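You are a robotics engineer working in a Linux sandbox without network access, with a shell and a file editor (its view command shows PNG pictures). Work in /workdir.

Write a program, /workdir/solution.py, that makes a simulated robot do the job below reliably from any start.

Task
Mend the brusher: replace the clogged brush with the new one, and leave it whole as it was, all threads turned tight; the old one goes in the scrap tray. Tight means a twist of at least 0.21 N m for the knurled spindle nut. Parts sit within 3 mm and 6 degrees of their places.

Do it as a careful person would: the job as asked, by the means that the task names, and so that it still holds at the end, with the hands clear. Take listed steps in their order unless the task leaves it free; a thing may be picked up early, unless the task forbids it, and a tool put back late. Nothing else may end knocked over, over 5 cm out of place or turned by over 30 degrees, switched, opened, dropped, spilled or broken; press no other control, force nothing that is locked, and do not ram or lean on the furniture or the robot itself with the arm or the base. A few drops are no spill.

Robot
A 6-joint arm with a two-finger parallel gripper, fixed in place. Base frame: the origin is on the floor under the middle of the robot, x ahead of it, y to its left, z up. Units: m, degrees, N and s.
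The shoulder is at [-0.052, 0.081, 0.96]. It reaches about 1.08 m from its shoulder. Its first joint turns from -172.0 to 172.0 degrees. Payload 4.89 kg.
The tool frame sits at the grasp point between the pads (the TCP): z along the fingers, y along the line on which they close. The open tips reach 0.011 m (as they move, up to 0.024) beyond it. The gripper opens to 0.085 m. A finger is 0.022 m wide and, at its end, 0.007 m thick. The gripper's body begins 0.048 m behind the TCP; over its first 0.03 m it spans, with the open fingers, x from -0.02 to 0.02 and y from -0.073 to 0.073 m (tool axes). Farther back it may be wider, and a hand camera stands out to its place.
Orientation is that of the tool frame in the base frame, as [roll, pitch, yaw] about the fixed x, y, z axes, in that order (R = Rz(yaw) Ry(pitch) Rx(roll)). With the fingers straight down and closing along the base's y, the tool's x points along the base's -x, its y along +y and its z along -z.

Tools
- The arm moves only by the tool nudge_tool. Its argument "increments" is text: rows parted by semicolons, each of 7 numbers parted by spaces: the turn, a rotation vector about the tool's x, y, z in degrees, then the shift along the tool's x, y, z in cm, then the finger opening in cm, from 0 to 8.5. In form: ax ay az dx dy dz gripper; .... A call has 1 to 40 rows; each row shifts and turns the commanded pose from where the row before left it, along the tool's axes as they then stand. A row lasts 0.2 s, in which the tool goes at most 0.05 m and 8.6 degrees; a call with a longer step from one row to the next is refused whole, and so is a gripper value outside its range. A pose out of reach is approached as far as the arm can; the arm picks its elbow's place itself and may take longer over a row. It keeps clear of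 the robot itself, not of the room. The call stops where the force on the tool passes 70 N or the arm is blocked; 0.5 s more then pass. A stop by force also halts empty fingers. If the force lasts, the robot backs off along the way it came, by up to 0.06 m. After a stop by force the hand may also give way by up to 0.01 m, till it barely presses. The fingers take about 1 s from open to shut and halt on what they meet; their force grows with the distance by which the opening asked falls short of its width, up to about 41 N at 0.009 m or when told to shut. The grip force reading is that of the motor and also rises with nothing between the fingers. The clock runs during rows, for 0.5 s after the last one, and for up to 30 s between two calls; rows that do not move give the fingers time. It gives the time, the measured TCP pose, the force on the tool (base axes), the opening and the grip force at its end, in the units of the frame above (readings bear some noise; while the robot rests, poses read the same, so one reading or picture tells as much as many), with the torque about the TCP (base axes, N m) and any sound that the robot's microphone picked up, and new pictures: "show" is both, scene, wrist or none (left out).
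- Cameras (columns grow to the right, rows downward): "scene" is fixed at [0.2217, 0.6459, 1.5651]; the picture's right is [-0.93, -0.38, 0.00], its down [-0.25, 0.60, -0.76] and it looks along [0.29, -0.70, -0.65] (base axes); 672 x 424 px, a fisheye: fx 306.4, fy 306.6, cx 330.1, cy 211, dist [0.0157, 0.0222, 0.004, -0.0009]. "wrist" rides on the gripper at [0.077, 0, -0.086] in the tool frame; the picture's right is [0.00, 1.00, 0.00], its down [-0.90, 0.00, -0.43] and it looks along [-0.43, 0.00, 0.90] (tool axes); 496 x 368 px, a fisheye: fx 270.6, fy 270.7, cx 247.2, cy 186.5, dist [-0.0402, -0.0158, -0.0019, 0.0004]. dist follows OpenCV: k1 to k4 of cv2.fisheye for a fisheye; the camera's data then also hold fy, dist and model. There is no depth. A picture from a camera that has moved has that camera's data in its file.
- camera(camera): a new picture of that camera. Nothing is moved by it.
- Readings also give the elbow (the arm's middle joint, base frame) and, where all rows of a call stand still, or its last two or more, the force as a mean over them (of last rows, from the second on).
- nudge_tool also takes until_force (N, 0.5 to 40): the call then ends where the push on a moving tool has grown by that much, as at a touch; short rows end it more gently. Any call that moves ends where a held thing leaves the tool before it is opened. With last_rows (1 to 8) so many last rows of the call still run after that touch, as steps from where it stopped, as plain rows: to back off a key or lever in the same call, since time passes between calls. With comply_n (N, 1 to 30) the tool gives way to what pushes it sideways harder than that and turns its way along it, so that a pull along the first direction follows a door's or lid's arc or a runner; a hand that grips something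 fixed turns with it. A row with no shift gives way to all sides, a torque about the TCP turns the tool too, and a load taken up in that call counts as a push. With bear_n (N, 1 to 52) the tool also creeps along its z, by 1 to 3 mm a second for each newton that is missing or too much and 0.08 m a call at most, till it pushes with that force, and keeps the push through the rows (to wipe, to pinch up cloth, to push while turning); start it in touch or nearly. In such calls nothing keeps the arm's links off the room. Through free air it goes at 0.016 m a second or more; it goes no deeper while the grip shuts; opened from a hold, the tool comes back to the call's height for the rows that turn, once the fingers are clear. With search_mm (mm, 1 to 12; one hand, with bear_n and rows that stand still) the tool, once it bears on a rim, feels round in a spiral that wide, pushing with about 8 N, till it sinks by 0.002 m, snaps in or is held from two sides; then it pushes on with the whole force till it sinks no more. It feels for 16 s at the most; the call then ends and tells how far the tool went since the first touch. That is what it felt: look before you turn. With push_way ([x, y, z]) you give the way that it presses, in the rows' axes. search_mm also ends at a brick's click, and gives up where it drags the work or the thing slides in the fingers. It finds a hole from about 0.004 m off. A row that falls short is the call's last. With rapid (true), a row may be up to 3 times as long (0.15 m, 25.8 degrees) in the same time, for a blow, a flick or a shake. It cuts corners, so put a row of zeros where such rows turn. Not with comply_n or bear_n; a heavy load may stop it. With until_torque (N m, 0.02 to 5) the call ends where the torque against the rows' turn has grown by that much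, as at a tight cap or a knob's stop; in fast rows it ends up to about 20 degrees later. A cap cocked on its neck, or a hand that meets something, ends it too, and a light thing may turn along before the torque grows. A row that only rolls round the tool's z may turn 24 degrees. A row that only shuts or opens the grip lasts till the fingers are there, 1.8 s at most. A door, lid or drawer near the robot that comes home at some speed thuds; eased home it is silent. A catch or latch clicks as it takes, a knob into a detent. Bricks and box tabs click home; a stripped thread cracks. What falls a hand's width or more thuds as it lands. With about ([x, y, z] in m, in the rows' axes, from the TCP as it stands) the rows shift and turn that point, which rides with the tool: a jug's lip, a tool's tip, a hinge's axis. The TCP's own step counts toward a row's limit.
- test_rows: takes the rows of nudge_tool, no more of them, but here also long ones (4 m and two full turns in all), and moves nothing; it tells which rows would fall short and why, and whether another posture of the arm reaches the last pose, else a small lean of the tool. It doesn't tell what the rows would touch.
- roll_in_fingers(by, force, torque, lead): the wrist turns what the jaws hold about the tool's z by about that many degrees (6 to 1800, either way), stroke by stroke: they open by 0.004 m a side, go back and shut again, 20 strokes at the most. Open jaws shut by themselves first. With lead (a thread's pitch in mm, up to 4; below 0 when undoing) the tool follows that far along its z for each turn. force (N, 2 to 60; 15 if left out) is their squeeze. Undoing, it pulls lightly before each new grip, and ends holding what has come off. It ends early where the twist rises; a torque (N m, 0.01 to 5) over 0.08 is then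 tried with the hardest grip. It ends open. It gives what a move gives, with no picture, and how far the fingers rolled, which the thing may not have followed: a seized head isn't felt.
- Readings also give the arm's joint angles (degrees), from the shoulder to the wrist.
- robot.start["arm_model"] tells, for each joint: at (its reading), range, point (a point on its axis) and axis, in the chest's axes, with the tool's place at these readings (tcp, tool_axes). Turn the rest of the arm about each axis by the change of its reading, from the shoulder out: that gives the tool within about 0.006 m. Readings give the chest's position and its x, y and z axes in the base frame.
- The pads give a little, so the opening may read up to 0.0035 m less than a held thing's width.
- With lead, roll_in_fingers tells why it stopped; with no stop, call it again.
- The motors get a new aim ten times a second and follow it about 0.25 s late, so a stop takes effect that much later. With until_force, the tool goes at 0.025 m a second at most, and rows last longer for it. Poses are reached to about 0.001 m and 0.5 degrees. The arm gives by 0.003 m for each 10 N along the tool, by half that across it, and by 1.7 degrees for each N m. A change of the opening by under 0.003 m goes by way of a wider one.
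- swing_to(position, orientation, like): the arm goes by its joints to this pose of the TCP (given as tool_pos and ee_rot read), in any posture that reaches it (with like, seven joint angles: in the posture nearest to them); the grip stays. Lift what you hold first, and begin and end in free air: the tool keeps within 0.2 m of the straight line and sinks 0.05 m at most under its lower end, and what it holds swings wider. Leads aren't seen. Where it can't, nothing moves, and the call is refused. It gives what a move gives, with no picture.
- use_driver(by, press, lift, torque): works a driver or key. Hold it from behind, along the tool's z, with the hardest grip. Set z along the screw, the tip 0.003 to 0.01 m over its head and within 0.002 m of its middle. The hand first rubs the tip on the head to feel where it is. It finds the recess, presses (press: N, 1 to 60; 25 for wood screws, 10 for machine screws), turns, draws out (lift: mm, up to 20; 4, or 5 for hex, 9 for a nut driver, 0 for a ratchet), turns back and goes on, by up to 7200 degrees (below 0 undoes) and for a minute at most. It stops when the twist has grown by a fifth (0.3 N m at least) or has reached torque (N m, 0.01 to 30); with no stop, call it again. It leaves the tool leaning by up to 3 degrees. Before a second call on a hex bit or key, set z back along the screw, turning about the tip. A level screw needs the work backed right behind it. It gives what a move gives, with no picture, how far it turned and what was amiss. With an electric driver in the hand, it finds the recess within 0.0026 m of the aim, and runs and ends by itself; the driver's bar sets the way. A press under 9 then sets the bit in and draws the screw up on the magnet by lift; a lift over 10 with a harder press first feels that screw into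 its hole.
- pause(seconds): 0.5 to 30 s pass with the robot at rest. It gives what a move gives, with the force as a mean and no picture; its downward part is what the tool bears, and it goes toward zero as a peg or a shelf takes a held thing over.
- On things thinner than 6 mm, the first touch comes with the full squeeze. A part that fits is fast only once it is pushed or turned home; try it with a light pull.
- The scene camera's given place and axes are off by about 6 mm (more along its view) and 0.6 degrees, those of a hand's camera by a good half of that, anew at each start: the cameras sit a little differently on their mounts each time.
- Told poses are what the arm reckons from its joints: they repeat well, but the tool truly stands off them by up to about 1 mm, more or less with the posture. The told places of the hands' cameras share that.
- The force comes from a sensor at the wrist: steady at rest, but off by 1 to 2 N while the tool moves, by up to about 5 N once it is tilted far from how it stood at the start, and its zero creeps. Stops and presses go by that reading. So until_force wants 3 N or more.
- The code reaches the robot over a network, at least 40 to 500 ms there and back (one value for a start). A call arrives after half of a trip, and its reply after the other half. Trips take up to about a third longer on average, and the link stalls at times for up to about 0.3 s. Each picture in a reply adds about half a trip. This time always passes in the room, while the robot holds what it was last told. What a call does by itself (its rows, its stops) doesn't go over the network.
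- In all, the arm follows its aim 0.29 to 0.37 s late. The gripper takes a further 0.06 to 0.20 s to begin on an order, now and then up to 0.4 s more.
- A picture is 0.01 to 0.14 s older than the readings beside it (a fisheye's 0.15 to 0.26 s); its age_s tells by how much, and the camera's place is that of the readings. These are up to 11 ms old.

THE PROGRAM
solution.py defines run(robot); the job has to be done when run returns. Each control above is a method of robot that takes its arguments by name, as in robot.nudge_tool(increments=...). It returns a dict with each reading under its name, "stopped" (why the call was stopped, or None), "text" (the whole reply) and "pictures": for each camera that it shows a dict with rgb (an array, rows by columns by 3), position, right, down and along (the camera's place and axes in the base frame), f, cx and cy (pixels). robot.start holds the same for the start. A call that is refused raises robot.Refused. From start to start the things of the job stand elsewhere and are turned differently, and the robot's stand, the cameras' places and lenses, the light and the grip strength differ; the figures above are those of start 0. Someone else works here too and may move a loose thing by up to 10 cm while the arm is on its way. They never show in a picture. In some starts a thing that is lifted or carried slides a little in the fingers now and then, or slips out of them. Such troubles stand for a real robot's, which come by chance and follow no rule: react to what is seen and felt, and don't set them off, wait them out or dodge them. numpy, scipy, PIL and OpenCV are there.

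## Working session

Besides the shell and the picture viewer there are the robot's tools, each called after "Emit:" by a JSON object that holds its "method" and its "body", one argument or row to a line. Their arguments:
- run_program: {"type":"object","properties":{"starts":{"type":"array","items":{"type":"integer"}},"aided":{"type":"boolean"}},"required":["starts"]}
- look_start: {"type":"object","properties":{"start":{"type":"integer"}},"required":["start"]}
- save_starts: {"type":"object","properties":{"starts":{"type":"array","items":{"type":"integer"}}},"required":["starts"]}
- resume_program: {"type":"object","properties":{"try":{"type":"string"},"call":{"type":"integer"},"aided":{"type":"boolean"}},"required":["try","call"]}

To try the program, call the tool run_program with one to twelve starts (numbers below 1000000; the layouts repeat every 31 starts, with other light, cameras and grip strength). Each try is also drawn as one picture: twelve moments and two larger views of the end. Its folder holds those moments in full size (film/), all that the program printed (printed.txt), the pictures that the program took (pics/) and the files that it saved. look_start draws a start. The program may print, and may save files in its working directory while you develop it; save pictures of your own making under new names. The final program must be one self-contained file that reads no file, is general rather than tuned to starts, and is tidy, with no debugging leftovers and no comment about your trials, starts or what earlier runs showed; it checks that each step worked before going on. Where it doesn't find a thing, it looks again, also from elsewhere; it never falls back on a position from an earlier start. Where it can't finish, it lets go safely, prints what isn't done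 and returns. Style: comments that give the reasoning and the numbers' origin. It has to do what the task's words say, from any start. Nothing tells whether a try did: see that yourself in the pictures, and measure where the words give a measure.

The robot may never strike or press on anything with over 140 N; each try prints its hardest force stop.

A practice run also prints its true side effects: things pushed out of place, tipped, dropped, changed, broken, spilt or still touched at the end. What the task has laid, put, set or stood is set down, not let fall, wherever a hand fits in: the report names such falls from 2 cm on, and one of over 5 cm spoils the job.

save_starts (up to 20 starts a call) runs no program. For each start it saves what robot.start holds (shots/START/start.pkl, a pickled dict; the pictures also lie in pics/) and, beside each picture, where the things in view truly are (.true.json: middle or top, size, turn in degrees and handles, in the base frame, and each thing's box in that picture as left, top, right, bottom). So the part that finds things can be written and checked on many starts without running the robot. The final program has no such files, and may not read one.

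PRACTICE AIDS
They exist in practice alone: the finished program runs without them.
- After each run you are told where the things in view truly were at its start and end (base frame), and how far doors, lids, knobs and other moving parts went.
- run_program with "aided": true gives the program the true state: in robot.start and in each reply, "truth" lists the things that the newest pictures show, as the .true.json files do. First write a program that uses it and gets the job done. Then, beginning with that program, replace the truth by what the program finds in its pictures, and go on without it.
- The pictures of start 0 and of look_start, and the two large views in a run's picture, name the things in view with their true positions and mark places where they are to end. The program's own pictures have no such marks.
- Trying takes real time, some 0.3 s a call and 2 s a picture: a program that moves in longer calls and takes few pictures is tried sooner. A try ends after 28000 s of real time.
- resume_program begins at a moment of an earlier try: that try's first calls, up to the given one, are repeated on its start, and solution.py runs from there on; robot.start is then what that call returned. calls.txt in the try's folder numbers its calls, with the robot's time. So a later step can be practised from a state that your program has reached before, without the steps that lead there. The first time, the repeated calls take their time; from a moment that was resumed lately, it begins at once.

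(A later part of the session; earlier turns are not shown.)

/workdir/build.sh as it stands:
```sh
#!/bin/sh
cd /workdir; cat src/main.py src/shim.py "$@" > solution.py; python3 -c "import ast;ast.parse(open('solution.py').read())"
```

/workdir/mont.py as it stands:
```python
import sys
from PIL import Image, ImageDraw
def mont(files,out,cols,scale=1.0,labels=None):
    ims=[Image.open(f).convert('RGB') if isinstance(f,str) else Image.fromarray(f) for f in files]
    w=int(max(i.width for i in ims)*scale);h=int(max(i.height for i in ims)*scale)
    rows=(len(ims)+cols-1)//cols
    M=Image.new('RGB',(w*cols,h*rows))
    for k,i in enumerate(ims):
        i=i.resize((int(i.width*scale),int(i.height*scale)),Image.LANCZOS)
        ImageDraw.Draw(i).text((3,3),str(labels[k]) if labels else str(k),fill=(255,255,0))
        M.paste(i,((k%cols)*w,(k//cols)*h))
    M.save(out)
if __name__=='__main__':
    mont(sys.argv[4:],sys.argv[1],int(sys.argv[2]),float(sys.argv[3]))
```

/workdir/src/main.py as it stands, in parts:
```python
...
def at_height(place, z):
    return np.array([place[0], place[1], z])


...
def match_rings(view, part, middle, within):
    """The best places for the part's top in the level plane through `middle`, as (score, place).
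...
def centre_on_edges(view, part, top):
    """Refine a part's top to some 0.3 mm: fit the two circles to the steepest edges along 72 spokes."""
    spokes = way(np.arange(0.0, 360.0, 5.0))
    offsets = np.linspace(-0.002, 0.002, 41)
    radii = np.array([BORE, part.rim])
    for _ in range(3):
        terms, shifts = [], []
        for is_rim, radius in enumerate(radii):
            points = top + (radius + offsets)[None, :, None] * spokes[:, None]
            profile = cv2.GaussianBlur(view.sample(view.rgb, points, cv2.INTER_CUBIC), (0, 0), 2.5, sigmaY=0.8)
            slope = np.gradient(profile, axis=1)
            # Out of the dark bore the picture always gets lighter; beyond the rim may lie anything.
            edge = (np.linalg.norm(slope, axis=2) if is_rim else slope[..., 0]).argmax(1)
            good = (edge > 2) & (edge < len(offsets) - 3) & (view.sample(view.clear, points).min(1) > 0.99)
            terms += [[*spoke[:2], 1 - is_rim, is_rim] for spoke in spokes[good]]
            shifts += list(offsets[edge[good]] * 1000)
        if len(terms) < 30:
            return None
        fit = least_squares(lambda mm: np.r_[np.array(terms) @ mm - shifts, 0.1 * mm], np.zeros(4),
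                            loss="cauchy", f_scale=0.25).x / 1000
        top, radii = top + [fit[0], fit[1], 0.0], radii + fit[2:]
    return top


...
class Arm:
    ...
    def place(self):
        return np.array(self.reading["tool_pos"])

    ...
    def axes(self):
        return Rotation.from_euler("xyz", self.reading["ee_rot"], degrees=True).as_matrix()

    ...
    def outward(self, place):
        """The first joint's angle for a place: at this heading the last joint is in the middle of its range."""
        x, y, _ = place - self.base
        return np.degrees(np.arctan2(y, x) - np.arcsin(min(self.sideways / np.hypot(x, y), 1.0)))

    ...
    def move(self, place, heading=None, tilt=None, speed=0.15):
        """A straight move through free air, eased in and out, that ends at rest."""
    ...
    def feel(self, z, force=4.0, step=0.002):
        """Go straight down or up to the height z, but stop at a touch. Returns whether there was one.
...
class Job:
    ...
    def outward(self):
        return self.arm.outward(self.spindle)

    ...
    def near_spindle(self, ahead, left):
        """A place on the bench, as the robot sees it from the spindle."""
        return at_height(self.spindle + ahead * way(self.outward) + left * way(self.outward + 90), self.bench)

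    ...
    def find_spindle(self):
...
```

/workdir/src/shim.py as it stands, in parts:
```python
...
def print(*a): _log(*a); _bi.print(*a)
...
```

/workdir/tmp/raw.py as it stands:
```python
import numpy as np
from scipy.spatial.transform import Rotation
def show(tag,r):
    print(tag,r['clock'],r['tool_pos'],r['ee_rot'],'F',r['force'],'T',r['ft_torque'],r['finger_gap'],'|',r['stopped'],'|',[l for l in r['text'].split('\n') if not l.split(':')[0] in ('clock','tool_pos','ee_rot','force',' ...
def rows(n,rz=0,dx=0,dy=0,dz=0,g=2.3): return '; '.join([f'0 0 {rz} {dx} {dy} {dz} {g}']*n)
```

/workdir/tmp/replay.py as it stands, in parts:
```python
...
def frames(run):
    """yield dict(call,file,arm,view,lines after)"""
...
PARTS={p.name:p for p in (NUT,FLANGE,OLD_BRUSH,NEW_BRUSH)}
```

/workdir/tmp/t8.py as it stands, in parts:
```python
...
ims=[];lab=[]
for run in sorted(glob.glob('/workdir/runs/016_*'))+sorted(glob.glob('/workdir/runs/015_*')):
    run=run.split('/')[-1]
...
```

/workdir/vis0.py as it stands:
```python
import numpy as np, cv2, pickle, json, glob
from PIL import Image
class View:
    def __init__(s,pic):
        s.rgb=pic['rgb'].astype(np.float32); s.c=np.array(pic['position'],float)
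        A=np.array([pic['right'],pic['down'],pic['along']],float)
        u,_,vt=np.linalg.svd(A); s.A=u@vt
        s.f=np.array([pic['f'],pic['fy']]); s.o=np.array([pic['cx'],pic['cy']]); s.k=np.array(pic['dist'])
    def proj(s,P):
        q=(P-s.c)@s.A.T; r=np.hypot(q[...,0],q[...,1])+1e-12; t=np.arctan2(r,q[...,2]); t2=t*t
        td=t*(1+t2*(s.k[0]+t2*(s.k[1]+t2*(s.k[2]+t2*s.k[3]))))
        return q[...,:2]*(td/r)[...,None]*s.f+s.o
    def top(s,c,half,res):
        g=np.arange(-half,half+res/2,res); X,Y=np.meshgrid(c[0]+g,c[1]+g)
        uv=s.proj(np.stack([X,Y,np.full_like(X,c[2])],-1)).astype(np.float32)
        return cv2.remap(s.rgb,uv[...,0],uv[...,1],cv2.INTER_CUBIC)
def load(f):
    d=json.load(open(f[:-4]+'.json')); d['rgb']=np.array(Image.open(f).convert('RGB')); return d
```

Emit:
{"method": "resume_program", "body": {
  "try": "016_start7",
  "call": 216
}}

```text
start 7: the program ran to its end; ended at 477 s after 45 calls; force stops 0; side effects: bm nut is still touched; picture: runs/018_start7/film.png
truly, at the start (base frame, m): new brush middle [0.81, 0.183, 0.752], turned -127.0 degrees; clamp flange middle [0.67, 0.458, 0.861], turned -45.0 degrees; knurled spindle nut middle [0.67, 0.458, 0.874], turned -45.0 degrees; clogged brush middle [0.67, 0.458, 0.844], turned -45.0 degrees; scrap tray top [0.523, 0.567, 0.744], turned -66.0 degrees
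truly, at the end (base frame, m): new brush middle [0.671, 0.459, 0.844], turned -104.0 degrees; clamp flange middle [0.671, 0.458, 0.861], turned -45.0 degrees; knurled spindle nut middle [0.671, 0.459, 0.901], turned 177.0 degrees; clogged brush middle [0.521, 0.564, 0.756], turned -32.0 degrees; scrap tray top [0.523, 0.567, 0.744], turned -66.0 degrees; scrap tray middle [0.523, 0.567, 0.755], turned -66.0 degrees; leaflet middle [0.776, 0.691, 0.873], turned -38.0 degrees
9065] [179.8, 0.2, -3.0] F [-4.9, -2.3, 6.7] Tz 0.02 |  []
turn 400.0 [0.6703, 0.4581, 0.9006] [-179.8, 0.0, 56.8] F [-7.1, -4.1, 6.3] Tz 0.04 |  []
pull 402.0 [0.6703, 0.4581, 0.9006] [-179.8, 0.1, 56.7] F [-2.8, -1.4, 0.1] Tz 0.05 | stopped in row 5: the force on the tool changed by []
back 405.5 [0.6708, 0.4585, 0.9018] [-179.9, 0.3, 19.6] F [-3.4, -1.9, -0.9] Tz 0.01 |  []
pull 407.2 [0.6722, 0.4584, 0.9118] [-179.9, 0.1, 19.8] F [-0.4, 0.0, -1.0] Tz 0.0 |  []
--- -0.1 0.15 0
feel 415.7 [0.6702, 0.4583, 0.9017] [179.8, -0.1, -2.9] F [-0.1, 0.9, -0.2] Tz 0.02 | stopped in row 10: the force on the tool changed b []
bear 417.3 [0.6702, 0.4582, 0.9017] [179.9, -0.2, -2.9] F [0.7, 3.6, 7.0] Tz 0.0 |  []
turn 421.1 [0.6703, 0.4583, 0.9001] [-180.0, 0.0, 57.0] F [0.8, 3.5, 7.3] Tz 0.04 |  []
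pull 423.0 [0.6703, 0.4583, 0.9001] [-180.0, 0.0, 56.9] F [3.1, 2.4, -2.0] Tz 0.04 | stopped in row 5: the force on the tool changed by []
back 426.5 [0.67, 0.4578, 0.9018] [180.0, 0.0, 20.0] F [1.6, 4.3, -0.3] Tz 0.02 |  []
pull 428.2 [0.6701, 0.4569, 0.9123] [179.9, 0.2, 20.0] F [0.6, -0.1, -1.3] Tz 0.0 |  []
--- 0.25 0.1 0
feel 436.3 [0.6738, 0.4573, 0.9079] [179.9, 0.2, -3.2] F [-0.2, 0.1, 0.3] Tz 0.02 | stopped in row 8: the force on the tool changed by []
bear 437.8 [0.6738, 0.4573, 0.9079] [180.0, 0.2, -3.2] F [-1.4, -1.0, 7.7] Tz 0.02 |  []
turn 441.5 [0.6704, 0.4579, 0.9007] [-179.6, -0.1, 57.1] F [-10.7, -1.5, 6.5] Tz 0.05 |  []
pull 443.4 [0.6704, 0.4579, 0.9007] [-179.6, 0.0, 56.9] F [-0.6, -0.2, -0.6] Tz 0.02 | stopped in row 5: the force on the tool changed by []
back 446.9 [0.6701, 0.4582, 0.9021] [-179.8, 0.3, 19.8] F [-0.1, 0.2, -1.2] Tz 0.01 |  []
pull 448.6 [0.6705, 0.4583, 0.9118] [-179.8, 0.3, 20.2] F [0.1, -0.3, -1.5] Tz 0.01 |  []
--- 0.25 0.1 3
feel 456.6 [0.6732, 0.4576, 0.9078] [179.8, 0.1, -3.3] F [0.0, 0.0, 0.2] Tz 0.01 | stopped in row 8: the force on the tool changed by []
bear 461.0 [0.6699, 0.4585, 0.9015] [180.0, 0.1, -2.9] F [-0.1, 0.6, 1.0] Tz 0.01 | stopped in row 4: it sank and bears again, or is h ['ouch: [-0.0031, 0.0009, -0.0064]']
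turn 464.7 [0.6702, 0.4582, 0.8998] [180.0, 0.1, 56.9] F [-1.5, -0.7, 5.8] Tz 0.04 |  []
pull 466.6 [0.6702, 0.4582, 0.8998] [179.9, 0.1, 56.9] F [-1.2, -0.8, -5.4] Tz -0.02 | stopped in row 5: the force on the tool changed by []
back 470.2 [0.6702, 0.4586, 0.9017] [-180.0, 0.1, 20.0] F [0.0, 0.2, -1.3] Tz 0.0 |  []
pull 471.9 [0.6703, 0.4586, 0.9121] [-180.0, 0.1, 19.9] F [-0.6, -0.2, -1.4] Tz 0.0 |  []
```

```bash
cd /workdir && cat > tmp/exp.py <<'E'
def _run(robot):
    job=Job(robot); job.find_spindle(); arm=job.arm
    spot=job.near_spindle(0.05,-0.2); o=arm.outward(spot); b=job.bench
    print('spot',spot,o)
    arm.move(at_height(spot,b+0.2),o,0)
    for turn,tilts in ((0,(35,45,55,62)),(155,(-45,-55,-62,-70))):
        arm.move(at_height(spot,b+0.2),None,0); arm.move(at_height(spot,b+0.2),o+turn,0)
        for t in tilts:
            arm.move(at_height(spot,b+0.075),o+turn,t)
            try: touched=arm.feel(b-0.002,3.0)
            except Mishap as m: touched=str(m)
            tip=0.011*np.cos(np.radians(t))+0.011*abs(np.sin(np.radians(t)))
            print('tilt',t,touched,'TCP over bench',round(arm.place[2]-b,4),'fingers would touch at',round(tip,4),arm.reading['joint angles'],arm.reading['force'],arm.reading['ft_torque'])
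            robot.camera(camera='scene')
            arm.move(at_height(spot,b+0.075),o+turn,t)
    arm.move(at_height(spot,b+0.2),None,0)
E
./build.sh tmp/exp.py
```

```text
(no output)
```

Emit:
{"method": "run_program", "body": {
  "starts": [7],
  "aided": true
}}

```text
start 7: the program ran to its end; ended at 132 s after 65 calls; force stops 0; side effects: none; picture: runs/019_start7/film.png
truly, at the start (base frame, m): new brush middle [0.81, 0.183, 0.752], turned -127.0 degrees; clamp flange middle [0.67, 0.458, 0.861], turned -45.0 degrees; knurled spindle nut middle [0.67, 0.458, 0.874], turned -45.0 degrees; clogged brush middle [0.67, 0.458, 0.844], turned -45.0 degrees; scrap tray top [0.523, 0.567, 0.744], turned -66.0 degrees
truly, at the end (base frame, m): new brush middle [0.81, 0.183, 0.752], turned -127.0 degrees; clamp flange middle [0.67, 0.458, 0.861], turned -45.0 degrees; knurled spindle nut middle [0.67, 0.458, 0.874], turned -45.0 degrees; clogged brush middle [0.67, 0.458, 0.844], turned -45.0 degrees; scrap tray top [0.523, 0.567, 0.744], turned -66.0 degrees; leaflet middle [0.776, 0.691, 0.873], turned -38.0 degrees; scrap tray middle [0.523, 0.567, 0.755], turned -66.0 degrees
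spot [0.80500541 0.30256894 0.73989422] 12.513353156811192
tilt 35 True TCP over bench 0.0153 fingers would touch at 0.0153 [12.6, 53.5, 0.0, 90.3, 178.8, 89.9, 0.0] [0.2, 0.3, 2.0] [-0.07, 0.18, -0.08]
tilt 45 True TCP over bench 0.0157 fingers would touch at 0.0156 [12.4, 56.5, 0.0, 93.3, 194.9, 89.7, -0.1] [0.1, 0.8, 1.6] [-0.1, 0.17, -0.15]
tilt 55 True TCP over bench 0.0231 fingers would touch at 0.0153 [12.5, 59.8, 0.0, 94.5, 209.3, 89.9, 0.0] [0.2, 0.9, 1.0] [-0.07, 0.19, -0.19]
tilt 62 True TCP over bench 0.0377 fingers would touch at 0.0149 [12.7, 61.8, 0.0, 94.4, 218.2, 90.6, 0.2] [-0.3, 0.9, 1.5] [-0.07, 0.22, -0.24]
tilt -45 True TCP over bench 0.0158 fingers would touch at 0.0156 [18.8, 58.0, 0.0, 87.9, 186.6, 111.3, -157.0] [1.0, 1.3, 1.8] [-0.1, 0.26, -0.18]
tilt -55 True TCP over bench 0.0155 fingers would touch at 0.0153 [20.2, 62.4, 0.0, 87.6, 200.0, 116.2, -159.7] [0.4, 1.2, 1.7] [-0.07, 0.18, -0.2]
tilt -62 stopped in row 27: the arm was blocked (forearm on something outside); the commanded pose is now the measured one TCP over bench 0.0461 fingers would touch at 0.0149 [21.0, 62.9, 0.0, 87.1, 207.9, 119.3, -163.0] [0.6, 0.9, 0.7] [-0.01, 0.18, -0.21]
tilt -70 stopped in row 8: the arm was blocked (forearm on something outside); the commanded pose is now the measured one TCP over bench 0.0747 fingers would touch at 0.0141 [21.6, 64.3, 0.0, 86.1, 217.0, 121.6, -166.6] [-0.8, 1.4, 1.1] [0.0, 0.18, -0.28]
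END clock 132.0 calls 65
```

```bash
cd /workdir && grep -B3 -A9 ">> tighten" runs/016_start12/log.txt | cut -c1-200; cat tmp/raw.py > solution.py; cat >> solution.py <<'E'
def run(robot):
    N=robot.nudge_tool; g=1.8; out=[]
    def yaw():
        return [t['yaw'] for t in robot.camera(camera='wrist')['truth'] if 'nut' in t['name']]
    print(yaw())
    for k in range(44):
        r=N(increments=rows(1,rz=2 if k<30 else 4,g=g)+'; '+rows(1,g=g)); p=robot.pause(seconds=0.5); q=robot.pause(seconds=0.5)
        h=[l for l in r['text'].split('\n') if 'heard' in l]
        out.append(f"{r['joint angles'][-1]}:{r['ft_torque'][2]},{p['ft_torque'][2]},{q['ft_torque'][2]} g{r['finger_gap']*1000:.1f} y{yaw()}{h or ''}")
    print(' | '.join(out))
E
```

```text
  #241 t=464.4 n=3  p=[0.7051, 0.422, 0.8958] e=[179.9, 0.1, -6.5] F=[0.1, -0.9, -0.1] T=[0.11, 0.01, -0.04] g=0.0428/0.0 j6=-150.3  
  #242 t=466.1 n=1  p=[0.7052, 0.4224, 0.896] e=[179.9, 0.1, -6.5] F=[0.3, 0.5, 0.6] T=[0.24, 0.05, -0.04] g=0.0316/39.7 j6=-150.2  
  #243 t=468.8 n=39 {'until_torque': 0.12} p=[0.7055, 0.4227, 0.8958] e=[-180.0, 0.0, -73.4] F=[0.7, -0.9, -0.4] T=[0.13, 0.06, -0.08] g=0.0309/38.6 j6=-83.4 stopped in row 10: the torque grew by the 
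>> tighten 
  #244 t=470.2 n=1  p=[0.7055, 0.4227, 0.8958] e=[179.9, 0.0, -73.2] F=[0.6, -1.3, -0.5] T=[0.18, 0.06, -0.02] g=0.0432/0.1 j6=-83.6  
  #245 t=471.8 n=4  p=[0.7055, 0.4227, 0.8957] e=[179.9, 0.1, -6.3] F=[0.4, -0.5, -0.8] T=[0.07, 0.01, -0.03] g=0.0432/0.1 j6=-150.4  
  #246 t=473.2 n=3  p=[0.7055, 0.4227, 0.8958] e=[179.9, 0.1, -6.4] F=[0.3, -0.8, -0.3] T=[0.11, 0.0, -0.02] g=0.0432/0.1 j6=-150.3  
  #247 t=474.6 n=1  p=[0.7055, 0.4225, 0.8958] e=[179.9, 0.1, -6.4] F=[0.8, -1.3, -0.1] T=[0.08, 0.0, -0.02] g=0.0303/38.9 j6=-150.4  
  #248 t=475.9 n=2  p=[0.7055, 0.4225, 0.8958] e=[179.9, 0.1, -10.0] F=[0.4, -1.3, -0.1] T=[0.13, 0.08, 0.12] g=0.0303/39.2 j6=-146.8  
  #249 t=477.1 n=2  p=[0.7055, 0.4225, 0.8958] e=[179.9, 0.1, -13.8] F=[-0.8, -1.0, -0.1] T=[0.16, 0.02, 0.15] g=0.0303/38.9 j6=-143.0  
  #250 t=478.3 n=2  p=[0.7055, 0.4225, 0.8958] e=[179.9, 0.1, -17.7] F=[1.5, -0.4, -0.6] T=[0.05, 0.07, 0.23] g=0.0303/38.6 j6=-139.1  
  #251 t=479.5 n=2  p=[0.7055, 0.4225, 0.8958] e=[179.9, 0.1, -21.8] F=[0.8, -0.7, -0.4] T=[0.18, -0.1, 0.35] g=0.0303/38.3 j6=-135.0  
  #252 t=480.7 n=2  p=[0.7055, 0.4226, 0.8958] e=[179.9, 0.1, -25.4] F=[1.2, -0.7, -0.5] T=[0.08, 0.05, 0.53] g=0.0309/39.0 j6=-131.4  
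```

Emit:
{"method": "resume_program", "body": {
  "try": "016_start12",
  "call": 247,
  "aided": true
}}

```text
start 12: the program ran to its end; ended at 645 s after 177 calls; force stops 0; side effects: bm nut is still touched; picture: runs/020_start12/film.png
truly, at the start (base frame, m): new brush middle [0.757, 0.305, 0.752], turned -101.0 degrees; clamp flange middle [0.706, 0.423, 0.861], turned -45.0 degrees; knurled spindle nut middle [0.706, 0.423, 0.874], turned -45.0 degrees; clogged brush middle [0.706, 0.423, 0.844], turned -45.0 degrees; scrap tray top [0.571, 0.481, 0.744], turned -46.0 degrees; blue plug middle [0.281, 0.635, 0.747], turned -45.0 degrees
truly, at the end (base frame, m): new brush middle [0.706, 0.423, 0.844], turned -153.0 degrees; clamp flange middle [0.706, 0.423, 0.861], turned -54.0 degrees; knurled spindle nut middle [0.706, 0.423, 0.874], turned -175.0 degrees; clogged brush middle [0.568, 0.48, 0.756], turned -40.0 degrees; scrap tray top [0.571, 0.481, 0.744], turned -46.0 degrees; scrap tray middle [0.571, 0.481, 0.755], turned -46.0 degrees; leaflet middle [0.935, 0.467, 0.873], turned -57.0 degrees
[-149.0]
-148.5:0.05,0.02,0.0 g30.3 y[-151.0] | -146.6:0.07,0.04,0.04 g30.3 y[-153.0] | -144.7:0.12,0.05,0.01 g30.3 y[-155.0] | -142.9:0.11,0.06,0.04 g30.3 y[-157.0] | -141.0:0.17,0.14,0.06 g30.3 y[-159.0] | -139.0:0.22,0.09,0.07 g30.3 y[-161.0] | -137.2:0.35,0.13,0.12 g30.3 y[-163.0] | -135.3:0.36,0.16,0.15 g30.3 y[-165.0] | -133.3:0.41,0.18,0.19 g30.3 y[-166.0] | -131.5:0.52,0.24,0.21 g30.9 y[-168.0] | -129.4:0.56,0.27,0.24 g30.9 y[-169.0] | -127.3:0.5,0.35,0.28 g30.9 y[-170.0] | -125.3:0.53,0.35,0.24 g31.3 y[-171.0] | -123.4:0.51,0.26,0.2 g31.3 y[-171.0] | -121.2:0.42,0.32,0.21 g31.6 y[-172.0] | -119.2:0.39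,0.23,0.17 g31.6 y[-172.0] | -116.9:0.29,0.15,0.12 g31.6 y[-172.0] | -115.3:0.34,0.13,0.15 g31.6 y[-172.0] | -113.1:0.37,0.17,0.07 g32.0 y[-172.0] | -111.2:0.21,0.15,0.08 g32.0 y[-173.0] | -109.1:0.22,0.09,-0.02 g32.0 y[-173.0] | -107.1:0.17,0.01,-0.01 g32.0 y[-173.0] | -104.7:0.11,-0.02,-0.03 g31.6 y[-173.0] | -102.8:0.09,-0.04,-0.03 g31.6 y[-173.0] | -100.5:0.02,-0.14,-0.14 g31.6 y[-172.0] | -98.8:0.0,-0.14,-0.22 g31.3 y[-172.0] | -96.3:-0.09,-0.18,-0.18 g30.9 y[-172.0] | -94.7:0.0,-0.1,-0.18 g30.9 y[-172.0] | -93.1:0.24,0.21,0.07 g30.3 y[-172.0] | -91.5:0.37,0.27,0.21 g30.3 y[-172.0] | -87.7:0.59,0.32,0.29 g31.3 y[-173.0] | -83.4:0.41,0.37,0.19 g31.6 y[-173.0] | -79.1:0.34,0.13,0.21 g31.6 y[-174.0] | -75.3:0.27,0.17,0.1 g32.0 y[-174.0] | -71.2:0.2,0.19,0.08 g32.0 y[-174.0] | -66.9:0.1,0.0,-0.08 g31.6 y[-174.0] | -62.7:0.01,-0.06,-0.17 g31.3 y[-174.0] | -58.5:-0.1,-0.27,-0.24 g30.9 y[-173.0] | -55.2:0.35,0.2,0.17 g30.3 y[-173.0] | -51.7:0.51,0.47,0.25 g30.9 y[-174.0] | -47.3:0.44,0.21,0.17 g31.3 y[-174.0] | -43.5:0.42,0.39,0.22 g31.6 y[-174.0] | -39.2:0.29,0.14,0.19 g32.0 y[-175.0] | -35.1:0.25,0.13,0.0 g32.0 y[-175.0]
```

```bash
cd /workdir/tmp && cat > t9.py <<'E'
from replay import *
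import inspect
src=inspect.getsource(main.centre_on_edges).replace('    return top','    return top,radii'); exec(src)
res={}
for run in sorted(glob.glob('/workdir/runs/016_*')):
    run=run.split('/')[-1]; last=None
    for fr in frames(run):
        arm=fr['arm']
        if fr['next'].startswith('INHAND'):
            part=[p for n,p in PARTS.items() if n in fr['next']][0]
            if part is last: continue
            last=part
            v=fr['get'](); mid=arm.place+arm.axes[:,2]*part.hold
            ms=match_rings(v,part,mid,0.012); t,r=centre_on_edges(v,part,ms[0][1])
            res.setdefault(part.name,[]).append(f"{run[9:]}: x{((t-mid)@arm.axes)[0]*1000:.1f} b{r[0]*1000:.2f} r{r[1]*1000:.2f}")
for k,v in res.items(): print(k,' | '.join(v))
E
python3 t9.py
```

```text
new brush 10: x-0.2 b6.17 r17.43 | 11: x1.0 b6.05 r17.01 | 12: x0.3 b6.41 r18.06 | 14: x1.9 b6.08 r17.09 | 15: x-0.2 b6.42 r17.94 | 5: x0.7 b5.83 r16.57 | 6: x0.0 b6.41 r17.92 | 7: x0.2 b6.32 r17.71 | 8: x0.6 b6.37 r17.83 | 9: x3.1 b6.12 r17.66
clamp flange 10: x-0.3 b6.70 r19.56 | 11: x0.6 b6.57 r19.03 | 12: x0.1 b7.20 r20.03 | 14: x3.7 b6.57 r18.66 | 15: x0.9 b6.70 r19.68 | 5: x1.0 b6.69 r18.37 | 6: x-0.2 b7.06 r19.94 | 7: x0.8 b6.59 r19.56 | 8: x0.5 b6.81 r19.65 | 9: x0.8 b6.78 r19.83
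spindle nut 10: x-0.8 b6.75 r15.18 | 11: x-0.2 b6.76 r14.78 | 12: x-1.1 b7.05 r15.70 | 15: x0.2 b6.96 r15.23 | 5: x2.9 b6.16 r13.71 | 6: x-1.1 b7.09 r15.61 | 7: x-0.3 b6.99 r15.49 | 8: x-0.9 b7.03 r15.74 | 9: x-0.6 b7.09 r15.67
```

```bash
cd /workdir && ls && cat build.sh && wc -l src/*.py && sed -n 1,430p src/main.py
```

```text
build.sh
lib0.py
lst.py
mont.py
pics
runs
shots
solution.py
src
start0
tmp
vis0.py
#!/bin/sh
cd /workdir; cat src/main.py src/shim.py "$@" > solution.py; python3 -c "import ast;ast.parse(open('solution.py').read())"
  908 src/main.py
  894 src/main_v1.py
   59 src/shim.py
  192 src/vision.py
 2053 total
"""Replace the brusher's clogged brush.

The stack on the locked spindle is, from below: brush, clamp flange, knurled nut. The program
  1. finds the brusher, and measures the spindle's place and the wrist camera's mount together,
  2. unscrews the nut, parks it and the flange on the bench and lays the old brush in the tray,
  3. fits the new brush and the flange, screws the nut down and tightens it by the wrist's torque.
Loose things are looked at anew right before each grip, and held things before each fit.

Lengths are in m, angles in degrees, places in the base frame. A part's place is the middle of its top face.
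"""
import cv2
import numpy as np
from scipy.optimize import least_squares
from scipy.spatial.transform import Rotation

UP = np.array([0.0, 0.0, 1.0])

# The brusher, as measured on it.
NUT_OVER_BENCH = 0.143      # top of the seated nut, which is flush with the spindle's tip
PITCH = 0.00175             # M12, right-hand
BORE = 0.0065               # radius of the hole through every part
TRAY_SIZE = np.array([0.14, 0.12])
TRAY_HEIGHT = 0.03
TRAY_FLOOR = 0.004

# The hand.
OPEN = 0.085
TIP = 0.024                 # shut or half-shut fingertips reach this far beyond the TCP
SQUEEZE = 0.013             # the grip is hardest from 0.009 short of the width, and the pads give 0.0035
TRAVEL = 0.06               # TCP over the spindle's tip: a held brush then clears it by 0.02
HOVER = 0.045               # TCP over a part for the last look: it shows large, between the fingers
SWING = 150                 # a stroke runs between these readings of the last joint, whose range is 175


class Mishap(Exception):
    """Something went wrong that a new look and a new try may put right."""


class GaveUp(Exception):
    """The job can't be finished."""


class Part:
    """A ring-shaped part.

    width and rim: diameter where it is gripped, and radius of its top face.
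    seat: how far its top lies under the spindle's tip when it is fitted.
    hold: TCP height over its top in a grip; the fingertips then end just above the next surface.
    looks: (colour, radius, depth under the top) of rings that tell it from the other parts.
    """

    def __init__(self, name, width, rim, radius, height, seat, hold, looks):
        self.name, self.width, self.rim, self.radius, self.height = name, width, rim, radius, height
        self.seat, self.hold, self.looks = seat, hold, looks


NUT = Part("spindle nut", 0.031, 0.0155, 0.016, 0.017, 0.0, 0.010, [("brass", 0.011, 0.0)])
FLANGE = Part("clamp flange", 0.039, 0.0195, 0.020, 0.010, 0.017, 0.015, [("grey", 0.013, 0.0)])
OLD_BRUSH = Part("clogged brush", 0.036, 0.0176, 0.036, 0.024, 0.027, 0.0135, [("dark", 0.029, 0.012)])
NEW_BRUSH = Part("new brush", 0.036, 0.0176, 0.036, 0.024, 0.027, 0.0135,
                 [("orange", 0.012, 0.0), ("pale", 0.029, 0.012)])


# ---------------------------------------------------------------- geometry

def ramp(x, zero, one):
    """A soft threshold: 0 at `zero`, 1 at `one`."""
    return np.clip((x - zero) / (one - zero), 0.0, 1.0)


def way(heading):
    """Level unit vectors with the given headings."""
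    angle = np.radians(heading)
    return np.stack([np.cos(angle), np.sin(angle), np.zeros_like(angle)], -1)


def at_height(place, z):
    return np.array([place[0], place[1], z])


def apart(a, b):
    """Level distance."""
    return np.linalg.norm((a - b)[..., :2], axis=-1)


def corners(xs, ys, zs):
    return np.array([[x, y, z] for x in xs for y in ys for z in zs])


def level_grid(middle, half, step):
    ticks = np.arange(-round(half / step), round(half / step) + 1) * step
    x, y = np.meshgrid(ticks, ticks)
    return middle + np.stack([x, y, np.zeros_like(x)], -1)


def tool_axes(heading, tilt=0.0):
    """Fingers down, the wrist camera looking along `heading`, the fingertips tilted that way by `tilt`."""
    down = Rotation.from_euler("xyz", [180, 0, 180 + heading], degrees=True)
    return (down * Rotation.from_euler("y", -tilt, degrees=True)).as_matrix()


# ---------------------------------------------------------------- pictures

class View:
    """One fisheye picture: its geometry, and maps of how well each pixel fits each colour."""

    def __init__(self, picture):
        u, _, vt = np.linalg.svd(np.array([picture[k] for k in ("right", "down", "along")], float))
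        self.place = self.told_place = np.array(picture["position"], float)
        self.axes = self.told_axes = u @ vt
        self.focal = np.array([picture["f"], picture["fy"]], float)
        self.centre = np.array([picture["cx"], picture["cy"]], float)
        self.lens = np.array([1.0, *picture["dist"]])[::-1]
        # Bench, walls and paper are the bright, plain pixels: making them white removes cast and exposure.
        rgb = picture["rgb"].astype(np.float32)
        pixels = rgb[::3, ::3].reshape(-1, 3)
        light = pixels.mean(1)
        plain = (light >= np.percentile(light, 60)) & (np.ptp(pixels, axis=1) < 0.3 * light)
        self.rgb = rgb / np.median(pixels[plain] if plain.any() else pixels, axis=0).clip(1)
        self.colours = self._classify(cv2.GaussianBlur(self.rgb, (0, 0), 0.8))
        self.clear = np.ones(rgb.shape[:2], np.float32)

    @staticmethod
    def _classify(rgb):
        """The thresholds lie between these measured shares of r, g, b: brass .43 .37 .20, hub .53 .35 .12,
        tray .50 .25 .25, housing .30 .36 .34, bench .33 .33 .33; clogged bristles have a fifth of its light."""
        light = rgb.mean(2)
        r, g, b = np.moveaxis(rgb / (3 * light[..., None] + 0.03), 2, 0)
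        yellowish = ramp(r - b, 0.07, 0.13) * ramp(g - b, 0.04, 0.09) * ramp(light, 0.2, 0.35)
        tint = np.maximum(abs(r - g), abs(g - b))
        return {
            "brass": yellowish * ramp(r - g, 0.14, 0.10),
            "orange": yellowish * ramp(r - g, 0.06, 0.10),
            "red": ramp(r - g, 0.08, 0.14) * ramp(g - b, 0.08, 0.04) * ramp(light, 0.1, 0.2),
            "green": ramp(g - r, 0.015, 0.04) * ramp(b - g, 0.04, 0.015) * ramp(light, 0.1, 0.2) * ramp(light, 0.95, 0.75),
            "dark": ramp(light, 0.42, 0.28) * ramp(g - r, 0.06, 0.03),
            "grey": ramp(tint, 0.055, 0.03) * ramp(light, 0.3, 0.45),
            "pale": ramp(tint, 0.10, 0.07) * ramp(light, 0.35, 0.5),
        }

    def remount(self, mount):
        """Correct the told camera by a shift and a rotation vector (rad), both in its own axes."""
        self.place = self.told_place + mount[:3] @ self.told_axes
        self.axes = Rotation.from_rotvec(mount[3:]).as_matrix() @ self.told_axes

    def hide(self, points):
        """Leave out of account whatever lies behind the hull of these points."""
        cv2.fillConvexPoly(self.clear, cv2.convexHull(self.project(points).astype(np.int32)), 0.0)

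    def project(self, points):
        q = (points - self.place) @ self.axes.T
        off_axis = np.hypot(q[..., 0], q[..., 1]) + 1e-12
        angle = np.minimum(np.arctan2(off_axis, q[..., 2]), 1.5)    # the lens model folds back beyond 90 degrees
        bent = angle * np.polyval(self.lens, angle ** 2)
        return q[..., :2] * (bent / off_axis)[..., None] * self.focal + self.centre

    def ray(self, pixel):
        v = (np.asarray(pixel, float) - self.centre) / self.focal
        bent = angle = np.hypot(*v) + 1e-12
        for _ in range(8):
            angle = bent / np.polyval(self.lens, angle ** 2)
        return np.array([*(v / bent * np.sin(angle)), np.cos(angle)]) @ self.axes

    def sample(self, image, points, smoothing=cv2.INTER_LINEAR):
        """The image's values at a 2-D array of points; 0 outside the picture."""
        uv = self.project(points).astype(np.float32)
        return cv2.remap(image, uv[..., 0], uv[..., 1], smoothing)

    def share(self, colour, rings):
        """For each ring of points, the share of its visible ones that have the colour. At least 40 % must show."""
        seen = self.sample(self.clear, rings)
        hits = (self.sample(self.colours[colour], rings) * seen).sum(-1)
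        return hits / np.maximum(seen.sum(-1), 0.4 * seen.shape[-1])


def peaks(score, least, spacing, most):
    """Rows and columns of the highest local maxima."""
    score = score.astype(np.float32)
    rows, cols = np.nonzero((score >= cv2.dilate(score, np.ones((spacing, spacing), np.uint8))) & (score > least))
    order = np.argsort(-score[rows, cols])[:most]
    return list(zip(rows[order], cols[order]))


def find_brusher(view):
    """The nut's top, roughly, or None.

    Each brass spot is tried at all distances against the rings that the brusher shows on its near side:
    nut, black bristles, housing, foot plate, bench. The leaflet's drawings lack the black bristles.
    """
    rings = (("brass", 0.011, 0.005, 180), ("dark", 0.030, 0.039, 100), ("green", 0.045, 0.085, 100),
             ("green", 0.055, 0.135, 100), ("grey", 0.082, NUT_OVER_BENCH, 100))
    best, found = 0.25, None    # the brusher scores 0.3 to 0.9, anything else under 0.1
    for row, col in peaks(cv2.GaussianBlur(view.colours["brass"] * view.clear, (0, 0), 4), 0.15, 7, 80):
        tops = view.place + np.geomspace(0.15, 1.5, 70)[:, None] * view.ray((col, row)) + 0.005 * UP
        facing = np.degrees(np.arctan2(view.place[1] - tops[:, 1], view.place[0] - tops[:, 0]))
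        score = np.ones(len(tops))
        for colour, radius, depth, spread in rings:
            arc = way(facing[:, None] + np.linspace(-spread, spread, 15))
            score *= view.share(colour, tops[:, None] + radius * arc - depth * UP)
        score = np.convolve(score, np.ones(3) / 3, "same")
        if score.max() > best:
            best, found = score.max(), score ** 3 @ tops / (score ** 3).sum()
    return found


def colour_fit(view, part, top):
    """How well the colours round `top` fit the part, 0 to 1."""
    ring = way(np.arange(0.0, 360.0, 15.0))
    return min(view.share(colour, (top + radius * ring - depth * UP)[None])[0] for colour, radius, depth in part.looks)


def match_rings(view, part, middle, within):
    """The best places for the part's top in the level plane through `middle`, as (score, place).

    Redrawn on that plane, bore and rim are two concentric circles of known size. They are matched by the
    direction of the edges alone, which holds in glare and shade and for the grey flange on the grey bench.
    """
    step = 0.001
    grid = level_grid(middle, within + 0.025, step)
    flat = cv2.GaussianBlur(view.sample(view.rgb, grid), (0, 0), 0.7)
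    gx, gy = (cv2.Sobel(flat, cv2.CV_32F, *order, scale=0.125) for order in ((1, 0), (0, 1)))
    weight = (view.sample(view.clear, grid) > 0.99) / ((gx * gx + gy * gy).sum(2) + 0.03 ** 2)    # 0.03: the grain
    cos_edge, sin_edge = (gx * gx - gy * gy).sum(2) * weight, (2 * gx * gy).sum(2) * weight
    x, y, _ = np.moveaxis(level_grid(np.zeros(3), 0.023, step), 2, 0)
    doubled = 2 * np.arctan2(y, x)
    match = (apart(grid, middle) <= within).astype(float)
    for radius in (BORE, part.rim):
        band = np.exp(-0.5 * ((np.hypot(x, y) - radius) / 0.0006) ** 2)
        band /= band.sum()
        match *= np.sqrt(np.maximum(cv2.filter2D(cos_edge, -1, band * np.cos(doubled))
                                    + cv2.filter2D(sin_edge, -1, band * np.sin(doubled)), 0))
    return [(match[peak], grid[peak]) for peak in peaks(match, 0.1, 9, 12)]


def find_part(view, part, middle, within):
    """The part's top, if it shows near `middle` and at that height; else None."""
    best, found = 0.42, None    # the parts score 0.6 to 0.95, anything else under 0.4
    for match, top in match_rings(view, part, middle, within):
        score = match * min(1.4 * colour_fit(view, part, top), 1.0)    # glare may bleach a third of a ring
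        if score > best:
            best, found = score, top
    return None if found is None else centre_on_edges(view, part, found)


def centre_on_edges(view, part, top):
    """Refine a part's top to some 0.3 mm: fit the two circles to the steepest edges along 72 spokes."""
    spokes = way(np.arange(0.0, 360.0, 5.0))
    offsets = np.linspace(-0.002, 0.002, 41)
    radii = np.array([BORE, part.rim])
    for _ in range(3):
        terms, shifts = [], []
        for is_rim, radius in enumerate(radii):
            points = top + (radius + offsets)[None, :, None] * spokes[:, None]
            profile = cv2.GaussianBlur(view.sample(view.rgb, points, cv2.INTER_CUBIC), (0, 0), 2.5, sigmaY=0.8)
            slope = np.gradient(profile, axis=1)
            # Out of the dark bore the picture always gets lighter; beyond the rim may lie anything.
            edge = (np.linalg.norm(slope, axis=2) if is_rim else slope[..., 0]).argmax(1)
            good = (edge > 2) & (edge < len(offsets) - 3) & (view.sample(view.clear, points).min(1) > 0.99)
            terms += [[*spoke[:2], 1 - is_rim, is_rim] for spoke in spokes[good]]
            shifts += list(offsets[edge[good]] * 1000)
        if len(terms) < 30:
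            return None
        fit = least_squares(lambda mm: np.r_[np.array(terms) @ mm - shifts, 0.1 * mm], np.zeros(4),
                            loss="cauchy", f_scale=0.25).x / 1000
        top, radii = top + [fit[0], fit[1], 0.0], radii + fit[2:]
    return top


class Tray:
    def __init__(self, middle, heading):
        self.middle, self.sides = middle, way(np.array([heading, heading + 90.0]))

    def beyond_rim(self, places):
        """How far the places lie outside the rim; negative inside."""
        return (abs((places - self.middle) @ self.sides.T) - TRAY_SIZE / 2).max(-1)


def find_tray(view, middle, within):
    """The tray, as a red rectangle with no red round it, or None. Seen at half its height, the near wall's
    foot and the far wall's rim stand out alike, so the middle is true. Hidden parts count neither way."""
    step = 0.004
    grid = level_grid(middle + TRAY_HEIGHT / 2 * UP, within + 0.11, step)
    red = (2 * view.sample(view.colours["red"], grid) - 1) * view.sample(view.clear, grid)
    best, found = 0.45, None    # 1 if it shows whole, 0.5 if half of it does
    for heading in np.arange(0.0, 180.0, 6.0):
        beyond = Tray(np.zeros(3), heading).beyond_rim(level_grid(np.zeros(3), 0.12, step))
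        inside, around = beyond < 0, (beyond > 0.002) & (beyond < 0.02)
        match = cv2.filter2D(red, -1, 0.6 * inside / inside.sum() - 0.4 * around / around.sum(),
                             borderType=cv2.BORDER_CONSTANT) * (apart(grid, middle) <= within)
        if match.max() > best:
            best = match.max()
            found = Tray(at_height(grid[np.unravel_index(match.argmax(), match.shape)], middle[2]), heading)
    return found


def bare_bench(view, middle, half):
    """A grid on the bench, and how far each of its points is from anything that isn't bare bench."""
    step = 0.004
    grid = level_grid(middle, half, step)
    bare = view.sample(view.colours["grey"] * view.clear, grid) > 0.5
    bare = cv2.medianBlur(np.pad(bare, 2).astype(np.uint8), 3)    # stains are no obstacles
    return grid, cv2.distanceTransform(bare, cv2.DIST_L2, 5)[2:-2, 2:-2] * step


# ---------------------------------------------------------------- the arm

class Arm:
    """Moves in base coordinates on top of the relative rows of nudge_tool."""

    def __init__(self, robot):
        self.robot, self.reading = robot, robot.start
        self.opening = OPEN
        self.aim, self.aim_axes = self.place, self.axes    # the commanded pose, from which the rows count
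        self.mount = np.zeros(6)                           # the wrist camera's measured mounting error
        camera = View(robot.start["pictures"]["wrist"])
        self.to_camera = camera.axes @ (camera.place - self.place)    # from the TCP, in the camera's axes
        model = robot.start["arm_model"]
        base, shoulder, _, elbow, wrist1, wrist2, wrist3 = np.array(model["point"])
        lateral, wrist2_axis = np.array(model["axis"])[[1, 5]]
        self.base = base + robot.start["chest position"]
        self.sideways = (wrist2 - base) @ lateral
        self.length = sum(np.linalg.norm(np.cross(link, lateral)) for link in (elbow - shoulder, wrist1 - elbow))
        self.wrist_length = abs((wrist3 - wrist2) @ wrist2_axis)
        self.hand_length = np.linalg.norm(np.cross(model["tcp"] - wrist2, wrist2_axis))

    @property
    def place(self):
        return np.array(self.reading["tool_pos"])

    @property
    def axes(self):
        return Rotation.from_euler("xyz", self.reading["ee_rot"], degrees=True).as_matrix()

    @property
    def heading(self):
        """The commanded heading, counted on through full turns as the last joint does."""
        by_joints = self.reading["joint angles"][0] - self.reading["joint angles"][-1]
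        heading = np.degrees(np.arctan2(-self.aim_axes[0, 1], self.aim_axes[1, 1]))
        return by_joints + (heading - by_joints + 180) % 360 - 180

    @property
    def tilt(self):
        return np.degrees(np.arcsin(self.aim_axes[:, 2] @ way(self.heading)))

    def outward(self, place):
        """The first joint's angle for a place: at this heading the last joint is in the middle of its range."""
        x, y, _ = place - self.base
        return np.degrees(np.arctan2(y, x) - np.arcsin(min(self.sideways / np.hypot(x, y), 1.0)))

    def reaches(self, place, heading=0.0, tilt=0.0):
        """Whether the elbow stays bent there, with 0.012 of the arm's length in hand."""
        along = tool_axes(heading, tilt)[:, 2]
        wrist = place - self.hand_length * along
        lateral = way(self.outward(wrist) + 90)
        back = np.cross(along, lateral)
        wrist = wrist - self.sideways * lateral - self.wrist_length * back / np.linalg.norm(back)
        return np.linalg.norm(wrist - self.base) < self.length - 0.012

    def within_reach(self, place):
        """The place, drawn in toward the robot until the upright hand gets there."""
        for _ in range(100):
            if self.reaches(place):
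                break
            place = place - 0.01 * way(self.outward(place))
        return place

    def _send(self, rows, **options):
        text = "; ".join(" ".join(f"{v:.4f}" for v in (*turn, *(100 * shift), 100 * self.opening))
                         for turn, shift in rows)
        self.reading = self.robot.nudge_tool(increments=text, **options)
        return self.reading["stopped"]

    def _follow(self, poses, **options):
        """Run through the poses, a row each. Returns why it was stopped, or None."""
        for first in range(0, len(poses), 40):
            rows = []
            for place, axes in poses[first:first + 40]:
                rows.append((Rotation.from_matrix(self.aim_axes.T @ axes).as_rotvec(degrees=True).round(4),
                             self.aim_axes.T @ (place - self.aim)))
                self.aim, self.aim_axes = place, axes
            stopped = self._send(rows, **options)
            if stopped:
                self.aim, self.aim_axes = self.place, self.axes
                return stopped
        return None

    def move(self, place, heading=None, tilt=None, speed=0.15):
        """A straight move through free air, eased in and out, that ends at rest."""
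        start = np.array([*self.aim, self.heading, self.tilt])
        end = np.array([*place, start[3] if heading is None else heading, start[4] if tilt is None else tilt])
        change = end - start
        # Easing makes the fastest row 1.5 times the mean: that stays under the limits of 0.05 and 8.6 degrees.
        count = int(max(np.linalg.norm(change[:3]) / (0.2 * speed), np.hypot(*change[3:]) / 5.2)) + 1
        shares = np.minimum(np.arange(1, count + 3) / count, 1.0)
        steps = [start + share * share * (3 - 2 * share) * change for share in shares]
        stopped = self._follow([(step[:3], tool_axes(*step[3:])) for step in steps])
        if stopped:
            raise Mishap(stopped)
        # What is left between aim and reading is put down to the aim, so that the next move makes up for it.
        miss = self.place - self.aim
        trust = 1.0 if np.linalg.norm(miss) > 0.002 else 0.6
        twist = Rotation.from_matrix(self.axes @ self.aim_axes.T).as_rotvec()
        self.aim, self.aim_axes = self.aim + trust * miss, Rotation.from_rotvec(trust * twist).as_matrix() @ self.aim_axes

    def feel(self, z, force=4.0, step=0.002):
        """Go straight down or up to the height z, but stop at a touch. Returns whether there was one.
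        The stop comes 0.3 s late, so 0.002 a row adds no more than some 7 N."""
        start, axes = self.aim, self.aim_axes
        heights = np.linspace(start[2], z, int(abs(z - start[2]) / step) + 2)[1:]
        stopped = self._follow([(at_height(start, height), axes) for height in heights], until_force=force)
        if stopped and "on the row's line" in stopped:
            self.aim, self.aim_axes = at_height(start, self.place[2]), axes
        elif stopped:
            raise Mishap(stopped)
        return bool(stopped)

    def roll(self, angle, advance=0.0, step=24.0, **options):
        """Turn about the fingers' axis, clockwise from above, and go along it. Returns why it stopped, or None."""
        count = int(np.ceil(abs(angle) / step))
        return self._follow([(self.aim + share * advance * self.aim_axes[:, 2],
                              self.aim_axes @ Rotation.from_euler("z", share * angle, degrees=True).as_matrix())
                             for share in np.minimum(np.arange(1, count + 2) / count, 1.0)], **options)

    def turn_to(self, heading):
        """Roll the upright hand to a heading, quicker than a move would."""
        if abs(self.heading - heading) > 0.1:
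            stopped = self.roll(self.heading - heading)
            if stopped:
                raise Mishap(stopped)
```

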